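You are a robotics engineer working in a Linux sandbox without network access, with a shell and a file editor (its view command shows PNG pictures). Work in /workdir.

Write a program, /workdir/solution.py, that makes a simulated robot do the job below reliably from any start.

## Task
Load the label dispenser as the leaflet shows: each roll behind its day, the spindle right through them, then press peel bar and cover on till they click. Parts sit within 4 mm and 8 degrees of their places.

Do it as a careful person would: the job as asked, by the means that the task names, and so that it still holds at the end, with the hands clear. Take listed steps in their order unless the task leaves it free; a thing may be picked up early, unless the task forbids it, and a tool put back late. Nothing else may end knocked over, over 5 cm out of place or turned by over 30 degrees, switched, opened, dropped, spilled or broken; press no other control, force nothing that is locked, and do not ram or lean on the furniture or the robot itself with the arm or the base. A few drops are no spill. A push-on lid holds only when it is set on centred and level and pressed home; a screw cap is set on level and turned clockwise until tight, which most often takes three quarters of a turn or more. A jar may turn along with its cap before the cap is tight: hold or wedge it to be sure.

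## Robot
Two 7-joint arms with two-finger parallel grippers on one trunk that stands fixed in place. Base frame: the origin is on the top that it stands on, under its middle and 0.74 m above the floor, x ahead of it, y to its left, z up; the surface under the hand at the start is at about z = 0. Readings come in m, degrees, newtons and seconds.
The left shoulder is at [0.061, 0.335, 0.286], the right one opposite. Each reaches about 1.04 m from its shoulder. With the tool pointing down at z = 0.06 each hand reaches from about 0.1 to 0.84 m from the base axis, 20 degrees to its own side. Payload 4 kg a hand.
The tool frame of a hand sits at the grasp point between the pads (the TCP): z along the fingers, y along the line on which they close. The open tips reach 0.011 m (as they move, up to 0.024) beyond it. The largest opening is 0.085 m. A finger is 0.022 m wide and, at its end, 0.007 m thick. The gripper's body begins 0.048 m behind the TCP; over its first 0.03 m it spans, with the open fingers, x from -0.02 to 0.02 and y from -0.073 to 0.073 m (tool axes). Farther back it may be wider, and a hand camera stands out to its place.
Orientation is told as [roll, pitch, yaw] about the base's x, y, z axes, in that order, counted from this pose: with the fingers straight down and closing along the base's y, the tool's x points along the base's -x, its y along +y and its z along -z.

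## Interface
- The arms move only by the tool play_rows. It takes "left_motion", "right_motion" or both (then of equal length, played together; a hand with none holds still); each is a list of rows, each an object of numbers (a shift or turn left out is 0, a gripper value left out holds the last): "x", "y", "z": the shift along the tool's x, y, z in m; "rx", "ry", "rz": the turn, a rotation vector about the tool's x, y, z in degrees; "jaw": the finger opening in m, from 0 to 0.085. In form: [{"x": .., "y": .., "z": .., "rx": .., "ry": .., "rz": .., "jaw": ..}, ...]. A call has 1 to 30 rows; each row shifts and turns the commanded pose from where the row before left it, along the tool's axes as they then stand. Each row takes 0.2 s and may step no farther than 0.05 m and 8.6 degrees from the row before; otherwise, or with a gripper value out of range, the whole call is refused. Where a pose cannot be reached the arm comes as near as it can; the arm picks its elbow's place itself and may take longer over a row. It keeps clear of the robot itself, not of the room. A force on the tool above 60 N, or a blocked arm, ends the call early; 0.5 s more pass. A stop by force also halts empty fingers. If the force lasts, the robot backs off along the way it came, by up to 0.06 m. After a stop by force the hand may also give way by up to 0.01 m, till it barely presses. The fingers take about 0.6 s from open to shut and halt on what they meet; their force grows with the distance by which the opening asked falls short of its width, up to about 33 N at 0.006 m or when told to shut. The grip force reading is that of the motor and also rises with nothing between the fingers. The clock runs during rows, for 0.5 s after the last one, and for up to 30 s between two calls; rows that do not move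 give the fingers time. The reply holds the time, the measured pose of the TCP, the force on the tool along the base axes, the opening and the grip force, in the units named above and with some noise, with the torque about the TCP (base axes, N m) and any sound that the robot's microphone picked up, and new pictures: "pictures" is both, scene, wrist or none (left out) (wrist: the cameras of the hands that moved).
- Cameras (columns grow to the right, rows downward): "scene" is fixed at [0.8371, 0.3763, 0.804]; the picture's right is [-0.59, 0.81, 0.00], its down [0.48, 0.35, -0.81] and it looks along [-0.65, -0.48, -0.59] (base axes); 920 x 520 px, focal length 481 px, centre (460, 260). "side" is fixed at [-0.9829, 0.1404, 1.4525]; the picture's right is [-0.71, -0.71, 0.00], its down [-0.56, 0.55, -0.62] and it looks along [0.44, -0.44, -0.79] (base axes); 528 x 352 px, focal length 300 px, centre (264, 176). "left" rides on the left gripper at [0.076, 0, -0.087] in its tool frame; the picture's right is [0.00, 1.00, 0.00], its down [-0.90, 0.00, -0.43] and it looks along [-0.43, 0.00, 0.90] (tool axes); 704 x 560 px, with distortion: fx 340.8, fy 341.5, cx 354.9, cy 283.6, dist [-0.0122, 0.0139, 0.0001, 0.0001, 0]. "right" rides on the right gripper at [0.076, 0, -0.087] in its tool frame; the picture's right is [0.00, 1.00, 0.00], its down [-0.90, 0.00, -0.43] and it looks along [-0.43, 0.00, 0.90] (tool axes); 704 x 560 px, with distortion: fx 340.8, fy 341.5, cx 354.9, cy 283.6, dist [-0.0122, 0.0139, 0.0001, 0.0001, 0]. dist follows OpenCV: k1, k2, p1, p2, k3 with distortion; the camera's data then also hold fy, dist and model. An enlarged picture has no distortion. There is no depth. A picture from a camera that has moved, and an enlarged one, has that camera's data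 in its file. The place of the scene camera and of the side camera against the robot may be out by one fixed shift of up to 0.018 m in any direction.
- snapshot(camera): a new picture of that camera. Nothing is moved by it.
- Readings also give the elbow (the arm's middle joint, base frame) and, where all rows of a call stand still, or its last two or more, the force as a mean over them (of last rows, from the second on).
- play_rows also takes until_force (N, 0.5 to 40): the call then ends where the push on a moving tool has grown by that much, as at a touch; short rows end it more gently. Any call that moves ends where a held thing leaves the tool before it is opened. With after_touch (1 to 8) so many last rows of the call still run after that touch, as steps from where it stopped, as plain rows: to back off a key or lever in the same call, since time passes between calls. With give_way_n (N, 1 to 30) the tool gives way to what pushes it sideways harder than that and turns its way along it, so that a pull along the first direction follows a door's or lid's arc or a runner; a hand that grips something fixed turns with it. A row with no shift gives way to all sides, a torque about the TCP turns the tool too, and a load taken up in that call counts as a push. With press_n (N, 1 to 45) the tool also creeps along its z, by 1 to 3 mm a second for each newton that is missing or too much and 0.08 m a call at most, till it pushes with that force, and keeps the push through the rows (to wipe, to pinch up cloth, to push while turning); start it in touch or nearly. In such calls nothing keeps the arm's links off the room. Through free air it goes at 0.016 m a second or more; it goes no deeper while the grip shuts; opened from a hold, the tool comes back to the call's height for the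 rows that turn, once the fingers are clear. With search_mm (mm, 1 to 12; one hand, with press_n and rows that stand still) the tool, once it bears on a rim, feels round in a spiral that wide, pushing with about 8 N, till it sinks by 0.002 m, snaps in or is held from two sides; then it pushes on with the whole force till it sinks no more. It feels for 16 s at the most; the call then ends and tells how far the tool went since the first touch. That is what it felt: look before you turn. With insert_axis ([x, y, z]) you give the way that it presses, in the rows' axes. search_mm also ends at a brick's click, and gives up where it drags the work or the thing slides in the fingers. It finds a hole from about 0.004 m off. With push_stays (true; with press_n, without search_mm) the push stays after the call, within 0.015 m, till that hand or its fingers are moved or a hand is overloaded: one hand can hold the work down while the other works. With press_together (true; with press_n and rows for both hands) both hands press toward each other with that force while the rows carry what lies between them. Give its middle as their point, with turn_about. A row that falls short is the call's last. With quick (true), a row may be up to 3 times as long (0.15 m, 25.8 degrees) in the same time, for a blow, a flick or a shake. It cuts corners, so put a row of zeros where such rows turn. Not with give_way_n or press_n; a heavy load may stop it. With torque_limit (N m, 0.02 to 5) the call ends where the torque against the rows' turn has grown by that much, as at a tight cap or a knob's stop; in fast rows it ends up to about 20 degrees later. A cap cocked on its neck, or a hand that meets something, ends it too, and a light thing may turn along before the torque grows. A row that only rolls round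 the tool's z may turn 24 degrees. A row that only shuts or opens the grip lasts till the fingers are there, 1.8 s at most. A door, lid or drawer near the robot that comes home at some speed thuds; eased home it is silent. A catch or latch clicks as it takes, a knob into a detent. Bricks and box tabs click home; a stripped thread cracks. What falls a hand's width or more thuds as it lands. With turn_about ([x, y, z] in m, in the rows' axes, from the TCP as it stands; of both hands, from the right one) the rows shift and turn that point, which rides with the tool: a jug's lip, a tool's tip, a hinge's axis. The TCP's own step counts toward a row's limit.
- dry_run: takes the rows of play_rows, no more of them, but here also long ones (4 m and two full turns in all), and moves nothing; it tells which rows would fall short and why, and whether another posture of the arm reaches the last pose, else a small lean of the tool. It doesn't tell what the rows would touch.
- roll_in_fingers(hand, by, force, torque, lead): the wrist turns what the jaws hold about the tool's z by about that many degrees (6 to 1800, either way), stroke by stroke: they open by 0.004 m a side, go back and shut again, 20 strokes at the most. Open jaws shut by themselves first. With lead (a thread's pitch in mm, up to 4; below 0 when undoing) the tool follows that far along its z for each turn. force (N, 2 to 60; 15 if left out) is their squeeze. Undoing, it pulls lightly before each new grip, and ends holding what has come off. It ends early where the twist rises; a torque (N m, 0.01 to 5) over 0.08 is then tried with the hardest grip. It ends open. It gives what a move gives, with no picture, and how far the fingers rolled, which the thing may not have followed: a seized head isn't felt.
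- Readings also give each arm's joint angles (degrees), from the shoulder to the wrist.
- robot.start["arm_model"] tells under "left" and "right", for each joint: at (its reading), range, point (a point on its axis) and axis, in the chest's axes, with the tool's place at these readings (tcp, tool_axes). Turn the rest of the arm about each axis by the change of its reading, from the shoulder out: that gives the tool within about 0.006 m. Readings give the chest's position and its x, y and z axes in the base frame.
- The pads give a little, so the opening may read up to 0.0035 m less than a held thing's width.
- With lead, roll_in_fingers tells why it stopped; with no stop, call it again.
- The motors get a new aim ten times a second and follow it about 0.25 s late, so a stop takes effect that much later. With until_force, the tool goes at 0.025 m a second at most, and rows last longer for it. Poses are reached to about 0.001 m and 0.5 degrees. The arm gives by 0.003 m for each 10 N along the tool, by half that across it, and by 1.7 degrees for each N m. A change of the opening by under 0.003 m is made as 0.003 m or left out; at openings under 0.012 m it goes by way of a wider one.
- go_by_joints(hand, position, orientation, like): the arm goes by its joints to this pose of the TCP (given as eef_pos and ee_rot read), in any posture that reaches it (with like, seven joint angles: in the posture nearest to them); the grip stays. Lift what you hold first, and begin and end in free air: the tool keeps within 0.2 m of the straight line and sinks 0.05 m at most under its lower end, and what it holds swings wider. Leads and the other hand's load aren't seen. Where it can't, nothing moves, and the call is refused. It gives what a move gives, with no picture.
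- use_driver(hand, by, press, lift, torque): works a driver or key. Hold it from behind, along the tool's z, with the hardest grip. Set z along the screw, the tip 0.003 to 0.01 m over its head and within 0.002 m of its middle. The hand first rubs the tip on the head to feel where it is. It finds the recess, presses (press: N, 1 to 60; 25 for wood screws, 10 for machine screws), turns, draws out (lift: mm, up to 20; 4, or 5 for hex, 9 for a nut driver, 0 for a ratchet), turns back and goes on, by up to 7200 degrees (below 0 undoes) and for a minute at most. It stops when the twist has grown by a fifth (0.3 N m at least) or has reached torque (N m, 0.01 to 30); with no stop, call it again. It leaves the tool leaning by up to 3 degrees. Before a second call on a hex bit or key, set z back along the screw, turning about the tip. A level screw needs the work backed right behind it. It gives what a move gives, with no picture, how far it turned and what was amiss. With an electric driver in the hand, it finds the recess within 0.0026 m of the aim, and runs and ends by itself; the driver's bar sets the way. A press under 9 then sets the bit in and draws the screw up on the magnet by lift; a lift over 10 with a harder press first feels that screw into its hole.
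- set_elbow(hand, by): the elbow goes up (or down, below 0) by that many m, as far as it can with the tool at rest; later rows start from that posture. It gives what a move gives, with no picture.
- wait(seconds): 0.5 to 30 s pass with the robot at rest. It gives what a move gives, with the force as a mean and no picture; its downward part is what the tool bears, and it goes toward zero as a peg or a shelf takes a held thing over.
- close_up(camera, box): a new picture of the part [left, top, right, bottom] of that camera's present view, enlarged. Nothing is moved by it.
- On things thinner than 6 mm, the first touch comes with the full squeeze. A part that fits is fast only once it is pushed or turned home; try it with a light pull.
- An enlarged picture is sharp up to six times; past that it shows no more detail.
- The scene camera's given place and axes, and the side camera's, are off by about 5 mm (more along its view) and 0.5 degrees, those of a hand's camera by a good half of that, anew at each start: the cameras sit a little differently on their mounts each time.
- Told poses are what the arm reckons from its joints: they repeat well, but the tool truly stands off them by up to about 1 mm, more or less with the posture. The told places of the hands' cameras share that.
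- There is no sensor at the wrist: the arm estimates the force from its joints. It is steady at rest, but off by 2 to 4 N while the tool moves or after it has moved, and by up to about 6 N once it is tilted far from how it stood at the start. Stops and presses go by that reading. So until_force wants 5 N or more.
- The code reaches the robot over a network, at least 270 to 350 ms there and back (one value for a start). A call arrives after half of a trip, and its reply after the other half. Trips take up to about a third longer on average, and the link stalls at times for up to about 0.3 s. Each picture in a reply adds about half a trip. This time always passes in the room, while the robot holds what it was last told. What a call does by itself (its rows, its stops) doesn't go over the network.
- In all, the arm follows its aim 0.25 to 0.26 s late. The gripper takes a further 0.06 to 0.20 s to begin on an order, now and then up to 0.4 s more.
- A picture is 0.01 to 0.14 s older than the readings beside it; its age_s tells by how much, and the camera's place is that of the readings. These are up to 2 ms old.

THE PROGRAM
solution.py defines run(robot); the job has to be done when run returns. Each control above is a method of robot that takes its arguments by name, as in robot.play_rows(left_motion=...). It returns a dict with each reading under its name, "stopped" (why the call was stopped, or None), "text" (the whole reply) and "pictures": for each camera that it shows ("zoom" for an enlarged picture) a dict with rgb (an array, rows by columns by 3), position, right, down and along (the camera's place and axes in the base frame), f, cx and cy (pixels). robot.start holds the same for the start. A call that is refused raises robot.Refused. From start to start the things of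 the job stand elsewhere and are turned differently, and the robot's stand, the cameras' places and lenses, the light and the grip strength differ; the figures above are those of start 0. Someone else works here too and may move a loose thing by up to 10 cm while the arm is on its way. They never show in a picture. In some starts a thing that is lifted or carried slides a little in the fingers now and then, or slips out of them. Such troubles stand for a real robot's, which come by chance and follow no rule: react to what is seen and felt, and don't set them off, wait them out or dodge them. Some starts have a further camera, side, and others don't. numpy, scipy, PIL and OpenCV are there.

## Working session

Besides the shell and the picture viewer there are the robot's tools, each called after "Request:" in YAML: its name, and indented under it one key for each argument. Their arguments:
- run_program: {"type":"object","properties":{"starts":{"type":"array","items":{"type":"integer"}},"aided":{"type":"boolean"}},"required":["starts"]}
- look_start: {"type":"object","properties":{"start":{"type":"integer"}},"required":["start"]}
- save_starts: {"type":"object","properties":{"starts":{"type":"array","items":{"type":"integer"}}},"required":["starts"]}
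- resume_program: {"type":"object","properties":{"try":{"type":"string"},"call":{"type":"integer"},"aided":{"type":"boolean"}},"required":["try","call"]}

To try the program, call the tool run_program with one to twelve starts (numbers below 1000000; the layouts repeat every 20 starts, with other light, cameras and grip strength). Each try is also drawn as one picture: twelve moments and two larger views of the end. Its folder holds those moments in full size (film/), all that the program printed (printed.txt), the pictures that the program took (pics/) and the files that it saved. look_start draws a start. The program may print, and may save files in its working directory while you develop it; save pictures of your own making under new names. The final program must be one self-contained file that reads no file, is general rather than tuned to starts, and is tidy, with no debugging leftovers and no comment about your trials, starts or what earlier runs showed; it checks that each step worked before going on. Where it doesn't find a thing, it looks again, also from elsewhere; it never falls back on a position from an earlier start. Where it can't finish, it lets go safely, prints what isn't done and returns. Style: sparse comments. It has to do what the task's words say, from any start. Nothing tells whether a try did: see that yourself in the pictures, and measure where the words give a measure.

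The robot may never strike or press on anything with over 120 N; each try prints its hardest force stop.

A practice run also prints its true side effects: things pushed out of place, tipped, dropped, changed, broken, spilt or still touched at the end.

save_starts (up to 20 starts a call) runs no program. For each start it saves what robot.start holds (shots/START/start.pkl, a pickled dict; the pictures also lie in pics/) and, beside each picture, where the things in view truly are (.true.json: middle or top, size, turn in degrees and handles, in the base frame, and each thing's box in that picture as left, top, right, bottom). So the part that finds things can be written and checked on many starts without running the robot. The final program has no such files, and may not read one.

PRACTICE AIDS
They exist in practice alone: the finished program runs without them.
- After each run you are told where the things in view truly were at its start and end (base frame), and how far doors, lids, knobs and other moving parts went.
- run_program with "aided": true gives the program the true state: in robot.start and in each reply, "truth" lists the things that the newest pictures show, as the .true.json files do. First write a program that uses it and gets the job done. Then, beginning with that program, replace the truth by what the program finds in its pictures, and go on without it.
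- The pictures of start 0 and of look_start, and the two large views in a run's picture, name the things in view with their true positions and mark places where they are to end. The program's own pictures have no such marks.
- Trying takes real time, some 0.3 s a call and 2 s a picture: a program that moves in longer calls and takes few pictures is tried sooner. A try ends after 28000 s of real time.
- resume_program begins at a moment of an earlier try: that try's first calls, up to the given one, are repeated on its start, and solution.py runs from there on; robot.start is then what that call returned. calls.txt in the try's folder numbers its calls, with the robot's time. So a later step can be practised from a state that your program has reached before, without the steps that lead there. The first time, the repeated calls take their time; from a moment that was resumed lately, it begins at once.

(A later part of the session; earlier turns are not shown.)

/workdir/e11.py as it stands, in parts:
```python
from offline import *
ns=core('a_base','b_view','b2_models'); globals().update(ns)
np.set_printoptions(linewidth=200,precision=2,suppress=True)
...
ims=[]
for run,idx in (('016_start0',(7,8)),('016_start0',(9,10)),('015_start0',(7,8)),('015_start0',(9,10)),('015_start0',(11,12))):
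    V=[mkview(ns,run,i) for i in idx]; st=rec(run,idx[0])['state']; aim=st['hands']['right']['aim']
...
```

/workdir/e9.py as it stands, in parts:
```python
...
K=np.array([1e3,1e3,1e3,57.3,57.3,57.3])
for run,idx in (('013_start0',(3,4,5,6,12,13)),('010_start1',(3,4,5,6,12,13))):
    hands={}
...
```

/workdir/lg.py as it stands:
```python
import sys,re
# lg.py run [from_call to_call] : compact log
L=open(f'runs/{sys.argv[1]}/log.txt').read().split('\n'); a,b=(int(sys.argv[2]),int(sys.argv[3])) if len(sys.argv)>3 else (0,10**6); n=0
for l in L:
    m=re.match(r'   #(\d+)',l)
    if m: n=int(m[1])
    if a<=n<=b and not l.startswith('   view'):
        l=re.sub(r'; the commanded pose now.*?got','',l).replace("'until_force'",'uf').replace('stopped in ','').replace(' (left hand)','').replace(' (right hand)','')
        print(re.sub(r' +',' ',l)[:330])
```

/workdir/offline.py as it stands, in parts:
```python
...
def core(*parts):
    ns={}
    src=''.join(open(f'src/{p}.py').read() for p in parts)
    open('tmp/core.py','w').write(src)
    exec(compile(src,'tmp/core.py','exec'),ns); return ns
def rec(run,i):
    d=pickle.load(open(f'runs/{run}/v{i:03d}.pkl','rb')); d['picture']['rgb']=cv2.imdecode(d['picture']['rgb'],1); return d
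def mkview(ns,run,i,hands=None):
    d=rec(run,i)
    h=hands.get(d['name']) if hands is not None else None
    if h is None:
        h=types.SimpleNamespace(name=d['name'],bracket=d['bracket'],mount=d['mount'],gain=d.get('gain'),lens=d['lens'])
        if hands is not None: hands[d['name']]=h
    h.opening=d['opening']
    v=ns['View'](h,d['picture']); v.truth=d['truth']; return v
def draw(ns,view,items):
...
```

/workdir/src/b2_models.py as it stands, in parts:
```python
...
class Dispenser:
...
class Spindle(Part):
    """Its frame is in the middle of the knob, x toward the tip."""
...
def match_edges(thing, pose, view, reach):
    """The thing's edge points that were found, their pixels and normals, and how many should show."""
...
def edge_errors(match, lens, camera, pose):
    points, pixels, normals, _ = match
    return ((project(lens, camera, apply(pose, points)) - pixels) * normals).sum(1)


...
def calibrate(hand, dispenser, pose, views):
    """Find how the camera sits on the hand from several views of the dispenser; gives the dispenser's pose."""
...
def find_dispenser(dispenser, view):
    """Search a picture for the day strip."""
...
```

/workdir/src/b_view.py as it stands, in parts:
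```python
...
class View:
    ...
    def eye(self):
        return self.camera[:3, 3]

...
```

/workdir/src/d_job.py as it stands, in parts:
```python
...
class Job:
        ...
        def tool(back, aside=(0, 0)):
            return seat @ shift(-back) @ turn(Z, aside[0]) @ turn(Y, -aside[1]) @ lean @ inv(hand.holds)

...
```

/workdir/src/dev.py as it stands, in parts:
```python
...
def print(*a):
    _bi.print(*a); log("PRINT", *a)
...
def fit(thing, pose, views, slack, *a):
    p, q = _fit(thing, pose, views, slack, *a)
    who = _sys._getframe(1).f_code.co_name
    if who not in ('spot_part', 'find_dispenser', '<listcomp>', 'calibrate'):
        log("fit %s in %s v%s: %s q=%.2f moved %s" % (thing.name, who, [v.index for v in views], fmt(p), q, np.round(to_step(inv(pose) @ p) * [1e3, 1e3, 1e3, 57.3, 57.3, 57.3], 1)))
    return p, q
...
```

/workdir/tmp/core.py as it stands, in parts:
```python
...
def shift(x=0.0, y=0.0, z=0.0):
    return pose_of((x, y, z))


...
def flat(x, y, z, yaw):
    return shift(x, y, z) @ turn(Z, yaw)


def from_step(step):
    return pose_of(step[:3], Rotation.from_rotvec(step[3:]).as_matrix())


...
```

```bash
cd /workdir && grep -h "roll in inspect v\[.*,.*\]" runs/013_start0/log.txt runs/010_start1/log.txt | cut -c1-90; cat > e12.py <<'E'
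from offline import *
ns=core('a_base','b_view','b2_models'); globals().update(ns)
np.set_printoptions(linewidth=200,precision=2,suppress=True)
K=np.array([1e3,1e3,1e3,57.3,57.3,57.3])
def tri(V,p,label):
    D=Dispenser(); D.empty=False; h=V[0].hand; m0=h.mount
    M=[match_edges(D,fit(D,p,[v],(5,5,5,0,0,1),(5,3,2,1))[0],v,.001) for v in V]
    def err(x):
        mv=p@from_step(x[:6]*[.01,.01,.01,0,0,.03])
        return np.r_[np.concatenate([edge_errors(m,v.lens,v.told@m0@shift(z=x[6]*.01),mv)/.6 for v,m in zip(V,M)]),x]
    x=least_squares(err,np.zeros(7),loss='soft_l1').x
    print(label,[len(m[0]) for m in M],'plate z',round(p[2,3]*1e3+x[2]*10,2),'mount dz',round(x[6]*10,2))
for run,idx,m,p in (('017_start0',(8,9),[-5.28,1.55,3.28,-0.01,0.14,0.02],flat(.258,-.03,.007,-90)),('016_start0',(7,8,9,10),[-5.28,1.55,3.28,-0.01,0.14,0.02],flat(.258,-.03,.007,-90)),('016_start0',(29,30),[1.3,-1.1,-1.8,.45,0,-.04],flat(.255,-.028,.007,-90.8))):
    V=[mkview(ns,run,i) for i in idx]
    for v in V: v.hand.mount=from_step(np.array(m)/K)
    tri(V,p,run)
for run,idx in (('013_start0',(3,4,5,6)),('013_start0',(7,8,9,10)),('010_start1',(3,4,5,6)),('010_start1',(7,8,9,10))):
    hands={}
    V=[mkview(ns,run,i,hands) for i in idx]; h=V[0].hand; h.mount=np.eye(4)
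    D=Dispenser(); p,q=find_dispenser(D,V[0]); p=calibrate(h,D,p,V); tri(V,p,run+h.name)
E
python3 e12.py
```

```text
fit Monday roll in inspect v[16, 17]: [244.4 242.2  33.8] yaw 96.31 tilt -0.01 q=0.79 move
fit Tuesday roll in inspect v[22, 23]: [341.8 169.5  33.7] yaw 96.18 tilt 0.12 q=0.85 move
fit Wednesday roll in inspect v[28, 29]: [321.2 335.9  34.6] yaw 96.08 tilt 0.18 q=0.84 mo
fit Thursday roll in inspect v[34, 35]: [253.2 187.4  34.2] yaw 96.08 tilt 0.11 q=0.81 mov
fit Friday roll in inspect v[40, 41]: [328.3 280.5  35.3] yaw 96.02 tilt 0.36 q=0.82 moved
fit Saturday roll in inspect v[46, 47]: [239.5 298.2  34.3] yaw 96.02 tilt 0.08 q=0.86 mov
fit Sunday roll in inspect v[53, 54]: [335.  225.1  34.6] yaw 96.07 tilt 0.20 q=0.84 moved
fit Sunday roll in inspect v[64, 65]: [ 250.  -121.5    6.8] yaw 0.37 tilt -0.17 q=0.44 mo
fit Sunday roll in inspect v[66, 67]: [ 253.2 -120.8   19.2] yaw 172.82 tilt 0.33 q=0.25 m
fit Sunday roll in inspect v[70, 71]: [510.3   5.2  27.5] yaw -6.65 tilt 2.85 q=0.45 moved
fit Sunday roll in inspect v[72, 73]: [506.4  13.4  25.6] yaw -2.41 tilt -8.18 q=0.38 move
fit Sunday roll in inspect v[82, 83]: [ 253.3 -121.1   16.8] yaw -7.17 tilt -0.30 q=0.26 m
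fit Sunday roll in inspect v[86, 87]: [ 529.6 -177.3   22.3] yaw 5.56 tilt -2.22 q=0.39 mo
fit Sunday roll in inspect v[90, 91]: [ 223.2 -115.4   39.1] yaw -173.32 tilt 22.65 q=0.12
fit Sunday roll in inspect v[93, 94]: [494.  127.1  -6.8] yaw 179.96 tilt 5.38 q=0.36 move
fit Sunday roll in inspect v[95, 96]: [512.1  30.6  25.6] yaw -4.67 tilt -6.31 q=0.46 move
fit Sunday roll in inspect v[98, 99]: [ 309.1 -121.7    5.1] yaw -0.12 tilt 2.34 q=0.47 mo
fit Sunday roll in inspect v[101, 102]: [ 523.7 -161.6   23. ] yaw -0.94 tilt -11.24 q=0.2
fit Sunday roll in inspect v[106, 107]: [228.2  17.8  34.7] yaw -0.59 tilt -7.53 q=0.30 mo
fit Sunday roll in inspect v[113, 114]: [510.4 147.3  30.5] yaw 174.58 tilt -0.25 q=0.30 m
fit Sunday roll in inspect v[125, 126]: [ 250.6 -122.     2.1] yaw 0.02 tilt 1.68 q=0.32 m
fit Sunday roll in inspect v[129, 130]: [ 254.  -127.8   17.2] yaw 172.24 tilt -4.43 q=0.2
fit Sunday roll in inspect v[133, 134]: [ 530.8 -190.    29.3] yaw 12.54 tilt -1.92 q=0.31
fit Sunday roll in inspect v[142, 143]: [ 532.7 -186.4   19.3] yaw 13.01 tilt -0.01 q=0.38
fit Sunday roll in inspect v[147, 148]: [242.6  15.8  -4.4] yaw -0.63 tilt -0.14 q=0.39 mo
fit Sunday roll in inspect v[149, 150]: [227.3  17.3  24.9] yaw -0.72 tilt -7.93 q=0.35 mo
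fit Monday roll in inspect v[16, 17]: [257.2 293.9  34.3] yaw 91.90 tilt 0.06 q=0.82 moved
fit Tuesday roll in inspect v[22, 23]: [346.6 213.2  34.6] yaw 91.92 tilt 0.29 q=0.86 move
fit Wednesday roll in inspect v[28, 29]: [340.4 381.1  34.8] yaw 92.17 tilt 0.08 q=0.79 mo
fit Thursday roll in inspect v[34, 35]: [260.  237.9  34.9] yaw 92.11 tilt 0.09 q=0.79 mov
fit Friday roll in inspect v[40, 41]: [343.1 325.2  35. ] yaw 92.07 tilt 0.15 q=0.81 moved
fit Saturday roll in inspect v[46, 47]: [255.8 350.   34.8] yaw 92.12 tilt 0.13 q=0.83 mov
fit Saturday roll in inspect v[51, 52]: [256.8 349.9  34. ] yaw 92.00 tilt 0.02 q=0.82 mov
fit Saturday roll in inspect v[55, 56]: [258.5 350.9  34.1] yaw 91.88 tilt 0.03 q=0.81 mov
fit Saturday roll in inspect v[59, 60]: [258.5 350.8  34.3] yaw 91.50 tilt 0.07 q=0.79 mov
017_start0 [62, 59] plate z 8.26 mount dz -1.06
016_start0 [55, 44, 51, 49] plate z 8.08 mount dz -2.5
016_start0 [123, 20] plate z 6.82 mount dz 0.31
013_start0right [126, 125, 126, 126] plate z 6.61 mount dz 0.47
013_start0left [125, 126, 122, 125] plate z 6.86 mount dz 0.5
010_start1right [126, 126, 126, 126] plate z 6.84 mount dz -0.1
010_start1left [126, 122, 121, 126] plate z 8.33 mount dz -1.24
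```

```bash
cd /workdir && sed -i "s/^for run,idx in (/for run,idx in (('017_start0',(8,9)),/" e11.py && python3 e11.py && python3 lg.py 017_start0 24 40 | cut -c1-120; python3 lg.py 017_start0 62 72 | cut -c1-120; python3 lg.py 017_start0 96 96; python3 - <<'E'
import offline
d=offline.rec('017_start0',3)['state']['model']['right']; print(d['range'])
E
```

```text
017_start0 (8, 9) [0.285, -0.3, 0.036] mid [ 284.97 -300.01   34.87] tip [ 284.82 -173.01   33.6 ] 0.78 | free [ 286.21 -413.42   37.89] [ 284.42 -170.48   32.84]
016_start0 (7, 8) [0.284, -0.301, 0.033] mid [ 285.43 -301.04   32.51] tip [ 284.57 -174.09   29.18] 0.76 | free [ 286.78 -417.65   36.  ] [ 284.34 -174.76   29.05]
016_start0 (9, 10) [0.283, -0.299, 0.035] mid [ 283.85 -299.     34.4 ] tip [ 284.31 -172.01   33.64] 0.68 | free [ 284.1  -413.45   33.82] [ 284.05 -170.45   34.35]
015_start0 (7, 8) [0.281, -0.31, 0.027] mid [ 281.7  -310.24   27.66] tip [ 283.22 -183.49   19.72] 0.52 | free [ 281.67 -428.89   32.98] [ 282.62 -186.2    20.8 ]
015_start0 (9, 10) [0.283, -0.306, 0.035] mid [ 283.65 -306.01   35.11] tip [ 284.02 -179.02   33.63] 0.6 | free [ 283.7  -420.93   32.81] [ 283.83 -177.95   35.19]
015_start0 (11, 12) [0.283, -0.305, 0.035] mid [ 283.65 -305.01   35.05] tip [ 284.96 -178.03   33.75] 0.6 | free [ 282.83 -419.94   32.52] [ 284.82 -176.97   35.41]
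 #25 t=400 l [ 286.9 -173.2 199.3] [-0.2, 33.5, 89.9] F[0.3, 0.3, -0.4] w85.1 j62 23 8 109 -51 28 77 
fit spindle in line_up v[8, 9]: [ 285.2 -414.5 35.2] yaw 90.08 tilt -0.24 q=0.70 moved [-0. 0. 0. -0. 2.6 2.2]
fit dispenser in check_dispenser v[8, 9]: [257.9 -30.3 7.4] yaw -89.85 tilt 0.00 q=0.79 moved [ 0. 0.1 0.1 0. 0. -0. ]
 #27 t=402 r [ 285.6 -416.5 53.6] [-4.1, -0.2, -89.8] F[-0.1, 0.8, -0.8] w19.3 j-15 25 4 139 -1 18 111 
 #28 t=408 l [449.5 450.5 280.5] [0.1, 0.1, 90.2] F[-0.6, -0.7, 0.9] w85.1 j14 17 42 94 -12 72 120 
 #29 t=409 r [ 285.7 -416.6 53.6] [-4.1, -0.2, -89.8] F[-0.3, 0.8, -1.0] w19.3 j-15 25 4 139 -1 18 111 
 #30 t=412 r [ 285.8 -356.3 53.9] [-4.1, 0.2, -89.8] {uf: 7} F[-1.1, -1.6, -3.8] w19.3 j-3 24 3 141 -4 17 101 
 #31 t=416 r [ 285.5 -296.9 54. ] [-4.1, 0.2, -89.8] {uf: 7} F[0.6, -2.0, -1.8] w19.3 j12 24 6 141 -11 18 94 
 #32 t=419 r [ 284.9 -236.8 54. ] [-4.1, 0.1, -89.8] {uf: 7} F[0.4, -1.8, -3.0] w19.3 j25 25 6 139 -13 19 83 
 #33 t=422 r [ 284.5 -194.8 52.9] [-4.1, 0.3, -89.8] {uf: 7} F[0.1, 0.7, -5.5] w19.3 j33 26 6 136 -14 21 76 row 11: TOUC
 #34 t=423 r [ 284.7 -194. 52.8] [-4.1, 0.4, -89.8] {uf: 7} F[0.5, -0.4, -5.5] w19.3 j33 26 6 136 -14 21 76 row 2: TOUCH
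 #35 t=424 r [ 285. -205.8 53.6] [-4.2, 0.3, -89.6] F[-2.4, 2.5, -6.4] w19.3 j30 26 6 137 -13 20 77 
 #36 t=426 r [ 285. -207.2 53.7] [-4.1, 0.5, -89.6] F[-1.5, 0.7, -5.9] w19.3 j30 26 5 137 -13 20 78 
 #37 t=427 r [ 285.4 -194. 52.9] [-4.0, 0.8, -89.7] {uf: 7} F[1.2, -2.1, -4.7] w19.3 j31 26 5 136 -13 20 76 row 5: TOUCH
 #38 t=428 r [ 284.9 -193.7 52.9] [-4.1, 0.8, -89.6] {uf: 7} F[-1.2, -1.3, -4.3] w19.3 j31 26 5 136 -13 20 76 row 2: TOU
 #39 t=430 r [ 285.2 -206. 53.6] [-4.0, 0.8, -89.6] F[-1.6, 3.5, -6.1] w19.3 j29 26 4 137 -13 20 78 
 #40 t=431 r [ 285.4 -205.7 53.8] [-4.4, -0.3, -89.6] F[-1.2, -1.3, -5.7] w19.3 j31 26 6 136 -12 21 76 
 #62 t=463 r [ 284.6 -171.9 53.7] [-4.3, 1.7, -88.7] {uf: 7} F[0.4, -1.1, -6.6] w19.3 j31 26 1 134 -11 21 71 row 2: TOUC
 #63 t=465 r [ 284.6 -183.9 54.1] [-3.8, 1.7, -88.6] F[0.8, 0.1, -3.4] w19.3 j29 26 0 136 -10 20 72 
 #64 t=466 r [ 284. -183.6 54.4] [-3.8, 0.9, -90.3] F[-2.6, -0.9, -2.9] w19.3 j31 26 2 136 -10 20 70 
 #65 t=467 r [ 284. -161.6 53.1] [-4.3, 0.5, -90.3] {uf: 7} F[-2.1, -5.2, -6.4] w19.3 j35 27 2 133 -10 22 66 
fit dispenser in check_dispenser v[10]: [257.3 -28.7 7.3] yaw -89.89 tilt 0.00 q=0.98 moved [-1.6 -0.5 -0. 0. 0. -0. ]
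 #67 t=470 r [ 284.1 -161.4 53.5] [-4.1, 0.4, -90.3] F[-0.6, 0.2, 0.9] w28.4 j36 27 3 133 -10 22 66 
 #68 t=471 r [ 284.7 -160. 64.7] [-4.1, 0.4, -90.2] F[-0.6, -0.4, -1.3] w28.4 j36 25 3 132 -9 25 65 
 #69 t=472 r [ 284.4 -159.9 127.7] [-4.1, 0.4, -90.2] F[-1.3, -1.0, -1.8] w28.4 j38 15 5 128 -6 39 61 
 #70 t=474 r [ 288.7 -190.9 145.2] [-3.9, 22.4, -91.5] F[-0.8, 0.7, -0.6] w85.1 j0 11 -6 137 -35 38 113 
fit dispenser in check_dispenser v[11]: [257. -29.5 6.8] yaw -89.92 tilt 0.00 q=0.78 moved [ 0.8 -0.4 -0.5 0. 0. -0. ]
fit spindle in knob_gap v[11]: [ 283.6 -158.7 34.9] yaw 90.07 tilt 0.01 q=0.88 moved [-1.3 -0.2 -0.2 -0. -0. -0. ]
{'name': 'roll spindle', 'centre': [0.283, -0.044, 0.034], 'size': [0.02, 0.02, 0.254], 'yaw': -180.0, 'tilt': 90, 'foot
 #72 t=478 r [ 423.1 -355.4 166.8] [-30.1, 22.3, -103.0] F[-0.7, -0.3, -1.9] w85.1 j-15 39 4 88 -18 86 109 
fit peel bar in inspect v[12]: [ 347. -318.1 20.5] yaw -90.26 tilt 1.16 q=1.00 moved [-1.3 0.8 2.8 0. 0.4 0.4]
 #96 t=519 r [ 554.5 -343.6 302. ] [-29.3, 22.5, -101.9] F[0.6, 0.1, 0.1] w85.1 j-20 52 -22 39 -8 117 83 right hand out of reach, approached as far as the arm can: row 19 (row 19: joint 6 at its end (1 is at the shoulder); short by 0.013 m and 1.0 degrees)
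Traceback (most recent call last):
 File "solution.py", line 1417, in run
 experiment(job, robot)
 ~~~~~~~~~~^^^^^^^^^^^^
 File "solution.py", line 1437, in experiment
 job.press_on(job.cover)
 ~~~~~~~~~~~~^^^^^^^^^^^
 File "solution.py", line 1261, in press_on
 hand = self.pick(part)
 File "solution.py", line 1089, in pick
 hand = self.find(part)
 File "solution.py", line 962, in find
 found = self.inspect(part, part.pose) if part.pose is not None else None
 ~~~~~~~~~~~~^^^^^^^^^^^^^^^^^
 File "solution.py", line 936, in inspect
 first = hand.look_at(middle, distance, slant, region, swing=swing)
 File "solution.py", line 839, in look_at
 self.travel(pose, jaw=None if self.held else 0.085)
 ~~~~~~~~~~~^^^^^^^^^^^^^^^^^^^^^^^^^^^^^^^^^^^^^^^^
 File "solution.py", line 790, in travel
 self.play(self.route(goal, pace), jaw)
 ~~~~~~~~~^^^^^^^^^^^^^^^^^^^^^^^^^^^^^
 File "solution.py", line 742, in play
 raise Failed(f"the {self.name} arm did not get there")
<run_path>.Failed: the right arm did not get there

cpu 4 s

[[-175.0, 175.0], [-126.0, 126.0], [-175.0, 175.0], [2.0, 145.0], [-175.0, 175.0], [-117.0, 117.0], [-175.0, 175.0]]
```

```bash
cd /workdir && python3 - <<'E'
from offline import *
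ns=core('a_base','b_view','b2_models'); globals().update(ns)
v=mkview(ns,'017_start0',7); st=rec('017_start0',7)['state']; S=Spindle()
p=v.tool@st['hands']['right']['holds']
f,q=fit(S,p,[v],(4,1,3,0,4,1),(5,3,2,1))
v2=mkview(ns,'017_start0',11); S2=Spindle(); S2.in_dispenser=True
cv2.imwrite('tmp/a.png',np.hstack([draw(ns,v,[(S,p)]),draw(ns,v2,[(S2,flat(.2836,-.1587,.0349,90))])]))
E
```

```text
(no output)
```

View /workdir/tmp/a.png

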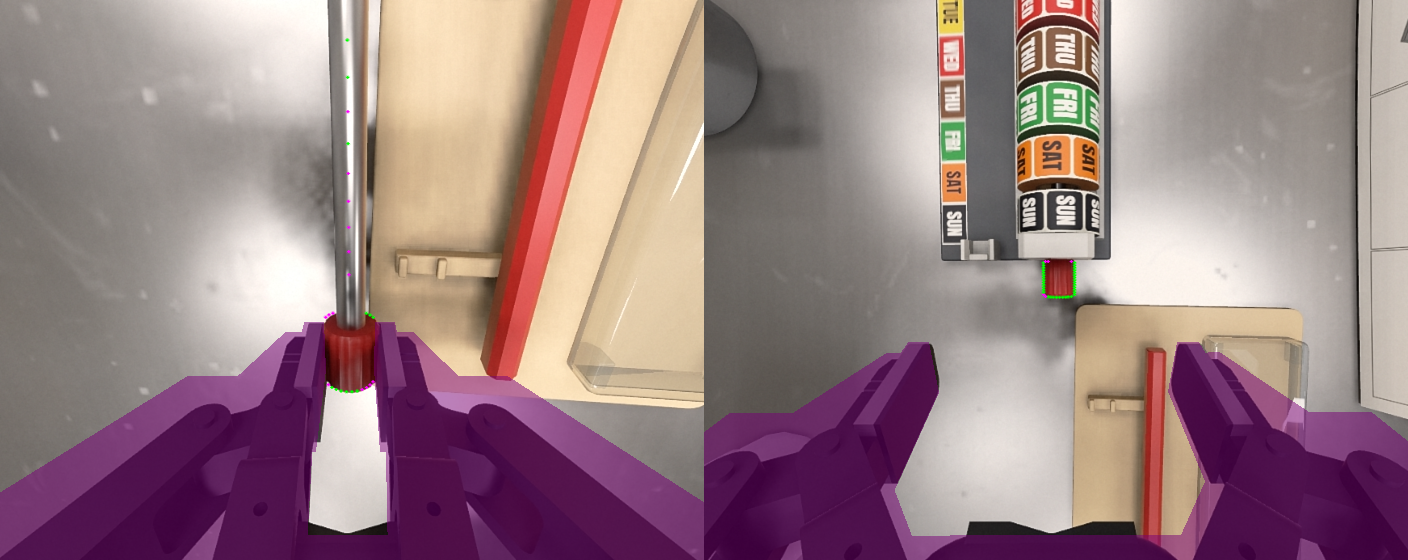

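```bash
cd /workdir && wc -l src/* && cat src/a_base.py src/b_view.py
```

```text
   77 src/a_base.py
  342 src/b2_models.py
  214 src/b_view.py
  210 src/c_hand.py
  487 src/d_job.py
   80 src/dev.py
   13 src/e_run.py
   29 src/t_gather.py
  107 src/t_mech.py
 1559 total
"""Load a day-label dispenser: seven rolls, the spindle, the peel bar and the cover."""
from itertools import combinations, product

import cv2
import numpy as np
from scipy.optimize import least_squares
from scipy.spatial.transform import Rotation

MM = 0.001
X, Y, Z = np.eye(3)
TOOL_DOWN = np.diag([-1.0, 1.0, -1.0, 1.0])


class Failed(Exception):
    """A step did not work."""


# ---------------------------------------------------------------- poses (4 x 4)

def unit(v):
    return v / (np.linalg.norm(v, axis=-1, keepdims=True) + 1e-12)


def wrap(degrees, period=360):
    return (degrees + period / 2) % period - period / 2


def pose_of(position=(0, 0, 0), axes=np.eye(3)):
    pose = np.eye(4)
    pose[:3, :3], pose[:3, 3] = axes, position
    return pose


def shift(x=0.0, y=0.0, z=0.0):
    return pose_of((x, y, z))


def turn(axis, degrees):
    return pose_of(axes=Rotation.from_rotvec(np.radians(degrees) * np.asarray(axis)).as_matrix())


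def flat(x, y, z, yaw):
    return shift(x, y, z) @ turn(Z, yaw)


def from_step(step):
    return pose_of(step[:3], Rotation.from_rotvec(step[3:]).as_matrix())


def to_step(pose):
    return np.r_[pose[:3, 3], Rotation.from_matrix(pose[:3, :3]).as_rotvec()]


def inv(pose):
    return pose_of(-pose[:3, :3].T @ pose[:3, 3], pose[:3, :3].T)


def apply(pose, points):
    return np.asarray(points) @ pose[:3, :3].T + pose[:3, 3]


def yaw_of(pose):
    return np.degrees(np.arctan2(pose[1, 0], pose[0, 0]))


def gap(a, b):
    """Distance and angle (degrees) between two poses."""
    step = to_step(inv(a) @ b)
    return np.linalg.norm(step[:3]), np.degrees(np.linalg.norm(step[3:]))


def at_height(pose, z):
    return shift(z=z - pose[2, 3]) @ pose


def box_corners(xs, ys, zs):
    return np.array(list(product(xs, ys, zs)), float)


# ---------------------------------------------------------------- pictures

# Hue, saturation, brightness and chroma ranges of each colour.
COLOURS = {
    "blue": ((195, 250), (0.33, 2), (0.10, 2), (-1, 2)),
    "yellow": ((42.5, 66), (0.47, 2), (0.22, 2), (-1, 2)),
    "red": ((-18, 13), (0.36, 2), (0.12, 2), (-1, 2)),
    "brown": ((12, 30.5), (0.22, 0.85), (0.08, 0.72), (-1, 0.40)),
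    "green": ((85, 165), (0.25, 2), (0.10, 2), (-1, 2)),
    "orange": ((15, 34), (0.56, 2), (0.25, 2), (0.27, 2)),
    "black": ((-99, 999), (-1, 0.36), (-1, 0.38), (-1, 2)),
    "wood": ((29, 46), (0.16, 0.70), (0.20, 2), (-1, 2)),
}
SOFTNESS = (4.0, 0.12, 0.10, 0.08)


def likeness(rgb, colour):
    """How much each pixel is of that colour, from 0 to 1."""
    rgb = np.ascontiguousarray(rgb, np.float32)
    hue, _, value = np.moveaxis(cv2.cvtColor(rgb.reshape(1, -1, 3), cv2.COLOR_RGB2HSV).reshape(rgb.shape), -1, 0)
    chroma = value - rgb.min(-1)
    result = 1.0
    features = ((hue + 40) % 360 - 40, chroma / (value + 0.02), value, chroma)
    for feature, (low, high), soft in zip(features, COLOURS[colour], SOFTNESS):
        result = result * np.clip(np.minimum(feature - low, high - feature) / soft + 0.5, 0, 1)
    return result.astype(np.float32)


def white_balance(rgb):
    """Gains that make the commonest pale colour neutral."""
    pixels = rgb[::4, ::4].reshape(-1, 3).astype(float)
    pixels = pixels[(pixels.min(1) > 40) & (pixels.max(1) < 235)]
    gain = np.ones(3)
    for paleness in (0.6, 0.85, 0.9):
        balanced = pixels * gain
        pale = pixels[balanced.min(1) > paleness * balanced.max(1)]
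        if len(pale) > 100:
            gain = 1 / np.median(pale / pale.mean(1, keepdims=True), 0)
    return gain.astype(np.float32)


def camera_pose(picture):
    axes = np.stack([picture["right"], picture["down"], picture["along"]], 1)
    return pose_of(picture["position"], Rotation.from_matrix(axes).as_matrix())


def project(lens, camera, points):
    local = apply(inv(camera), points)
    x, y = (local[..., i] / np.maximum(local[..., 2], 1e-3) for i in (0, 1))
    if lens.get("dist") is not None:
        k1, k2, p1, p2, k3 = lens["dist"]
        r = np.minimum(x * x + y * y, 4.0)
        x, y = x * k + 2 * p1 * x * y + p2 * (r + 2 * x * x), y * k + p1 * (r + 2 * y * y) + 2 * p2 * x * y
    return np.stack([lens["f"] * x + lens["cx"], lens.get("fy", lens["f"]) * y + lens["cy"]], -1)


def sample(image, pixels):
    grid = np.clip(pixels - 0.5, -9, 9999).astype(np.float32)
    return cv2.remap(image, grid[..., 0], grid[..., 1], cv2.INTER_LINEAR)


def tip_reach(opening):
    """How far the finger tips stand beyond the grasp point."""
    return 0.011 + 0.0133 * (1 - min(opening / 0.085, 1.0) ** 2.3)


def gripper_blocks(opening):
    """Convex pieces that enclose the gripper, in the tool's frame."""
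    w, tip = opening / 2, tip_reach(opening)
    pad = box_corners((-0.011, 0.011), (w, w + 0.007), (tip, tip - 0.038))
    back = np.r_[box_corners((-0.008, 0.008), (w + 0.006, w + 0.014), (tip - 0.002,)),
                 box_corners((-0.014, 0.014), (w + 0.002, w + 0.024), (tip - 0.04,))]
    links = np.r_[box_corners((-0.016, 0.016), (w + 0.002, w + 0.034), (tip - 0.036,)),
                  box_corners((-0.02, 0.02), (0.008, 0.075), (-0.07,))]
    palm = box_corners((-0.02, 0.02), (0, 0.03), (-0.054, -0.08))
    return [block * (1, side, 1) for block in (pad, back, links, palm) for side in (-1, 1)]


def hand_points(opening):
    """Points all over the gripper, its camera and the wrist."""
    blocks = [*gripper_blocks(opening), box_corners((0.05, 0.1), (-0.025, 0.025), (-0.075, -0.115)),
              prism(circle(0.047, 8), (-0.1, -0.33))[:, ::-1]]
    return np.concatenate([np.linspace(a, b, 5) for block in blocks for a, b in combinations(block, 2)])


class View:
    """A picture of a hand's camera."""

    def __init__(self, hand, picture):
        self.hand, self.lens = hand, picture
        self.image = picture["rgb"].astype(np.float32) * (hand.gain / 255)
        self.told = camera_pose(picture)
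        self.tool = self.told @ inv(hand.bracket)
        self.clear = np.ones(self.image.shape[:2], np.float32)
        self.maps = {}
        self.hide(self.tool, hand.opening)

    @property
    def camera(self):
        return self.told @ self.hand.mount

    @property
    def eye(self):
        return self.camera[:3, 3]

    def project(self, points):
        return project(self.lens, self.camera, points)

    def hull(self, points):
        return cv2.convexHull(np.clip(self.project(points), -5000, 5000).astype(np.int32))

    def hide(self, tool, opening):
        for block in gripper_blocks(opening):
            cv2.fillConvexPoly(self.clear, self.hull(apply(tool, block)), 0)

    def scale(self, point):
        """Pixels to the metre at that point."""
        return self.lens["f"] / max(apply(inv(self.camera), point)[2], 0.02)

    def at_level(self, pixel, z):
        """The point at height z that is seen at this pixel."""
        target = np.array(pixel, float)
        for _ in range(3):
            ray = self.camera[:3, :3] @ [*((target - (self.lens["cx"], self.lens["cy"])) / self.lens["f"]), 1]
            point = self.eye + ray * (z - self.eye[2]) / min(ray[2], -0.05)
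            target += pixel - self.project(point)
        return point

    def map(self, colour):
        if colour not in self.maps:
            self.maps[colour] = likeness(cv2.GaussianBlur(self.image, (0, 0), 0.8), colour) * self.clear
        return self.maps[colour]

    def values(self, image, points):
        return sample(image, self.project(np.reshape(points, (-1, 1, 3))))[:, 0]

    def sees(self, points):
        return self.values(self.clear, points) > 0.99

    def blobs(self, colour, z, least, join=0.0):
        """Pixel lists of the patches of a colour whose area at height z is at least the given one."""
        scale = self.scale(self.at_level(np.array(self.clear.shape[::-1]) / 2, z))
        mask = (self.map(colour) > 0.5).astype(np.uint8)
        size = int(join * scale) | 1
        mask = cv2.morphologyEx(mask, cv2.MORPH_CLOSE, np.ones((size, size), np.uint8))
        count, labels, stats, _ = cv2.connectedComponentsWithStats(mask)
        large = [i for i in np.argsort(-stats[:, 4]) if i and stats[i, 4] > least * scale ** 2]
        return [np.argwhere(labels == i)[:, ::-1] + 0.5 for i in large[:14]]

    def cross_sections(self, points, tangents, outward, offsets, along):
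        centre = self.project(points)
        tangent = unit(self.project(points + 1e-4 * tangents) - centre)
        normal = tangent[:, ::-1] * (1, -1)
        normal *= np.where(((self.project(points + 1e-4 * outward) - centre) * normal).sum(1) < 0, -1, 1)[:, None]
        grid = centre[:, None] + normal[:, None] * np.atleast_2d(offsets)[..., None]
        profile = np.mean([sample(self.image, grid + k * tangent[:, None]) for k in along], 0)
        return centre, normal, profile, sample(self.clear, grid)

    def find_edges(self, points, tangents, outward, colour, reach):
        """Where a colour ends near each point: pixel, normal, and whether it was found and could be seen."""
        if colour == "steel":
            return self.find_rod(points, tangents, outward, reach)
        scale = self.scale(points.mean(0))
        pitch = max(0.5, scale * 0.00015)
        count = int(max(reach * scale, 1.5) / pitch) + 5
        offsets = np.arange(-count, count + 1) * pitch
        centre, normal, profile, clear = self.cross_sections(points, tangents, outward, offsets,
                                                             pitch * np.array([-4, -2, 0, 2, 4]))
        like = likeness(profile, colour)
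        slope = np.linalg.norm(profile[:, 6:-2] - profile[:, 2:-6], axis=2)
        inside, outside = np.maximum(like[:, :-8], like[:, 1:-7]), np.minimum(like[:, 8:], like[:, 7:-1])
        brighter = profile[:, 7:-1].min(2) - profile[:, 1:-7].min(2)
        score = np.sqrt(slope) * inside * np.maximum(1 - outside, np.clip(brighter * 6 - 0.3, 0, 1))
        rows, best = np.arange(len(points)), score.argmax(1)
        found = score[rows, best] > 0.12
        for _ in range(3):
            near = np.clip(best[:, None] + (-1, 0, 1), 0, slope.shape[1] - 1)
            best = near[rows, slope[rows[:, None], near].argmax(1)]
        found &= (best > 0) & (best < slope.shape[1] - 1)
        best = np.clip(best, 1, slope.shape[1] - 2)
        a, b, c = (slope[rows, best + k] for k in (-1, 0, 1))
        offset = offsets[best + 4] + pitch * np.clip(0.5 * (a - c) / np.minimum(a - 2 * b + c, -1e-6), -1, 1)
        visible = clear[:, count - 4:count + 5].min(1) > 0.99
        found &= visible & (clear[rows, best + 7] > 0.99) & (clear[rows, best + 1] > 0.99)
        return centre + normal * offset[:, None], normal, found, visible

    def find_rod(self, points, tangents, outward, reach):
        """As find_edges, for the middle line of the steel rod: a streaky band with a bright line along it."""
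        pitch, half = ROD_RADIUS / 20, 32
        count = int(max(reach, 2 * MM) / pitch) + half
        normals = unit(np.cross(tangents, points - self.eye))
        offsets = np.arange(-count, count + 1) * pitch
        grid = points[:, None] + normals[:, None] * offsets[:, None]
        profile = np.mean([sample(self.image, self.project(grid + k * MM * tangents[:, None]))
                           for k in range(-6, 7, 2)], 0)
        visible = sample(self.clear, self.project(grid[:, count - 26:count + 27])).min(1) > 0.99
        window = np.lib.stride_tricks.sliding_window_view(profile, 2 * half + 1, axis=1)
        pale = window.min(2)
        shine = pale[..., 22:-22].max(2) - np.maximum(pale[..., 12:22].min(2), pale[..., -22:-12].min(2))
        steps = np.minimum(np.linalg.norm(window[..., 4:] - window[..., :-4], axis=2), 0.06)
        band = steps[..., 8:-8].mean(2) - (steps[..., :7].mean(2) + steps[..., -7:].mean(2)) / 3
        score = band * np.clip(shine / 0.06, 0, 1) * visible[:, None]
        rows, places = np.arange(len(points)), np.arange(score.shape[1])
        ends = np.array(list(product(places[::2], repeat=2)))
        lines = np.rint(np.linspace(*ends.T, len(points)).T).astype(int)
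        line = lines[score[rows, lines].sum(1).argmax()]
        score *= abs(places - line[:, None]) <= 5
        weight = np.maximum(score - 0.85 * score.max(1, keepdims=True), 0) + 1e-9
        offset = weight @ offsets[half:-half] / weight.sum(1)
        normal = unit(self.project(points + 1e-4 * normals) - self.project(points))
        return self.project(points + normals * offset[:, None]), normal, score.max(1) > 0.012, visible
```

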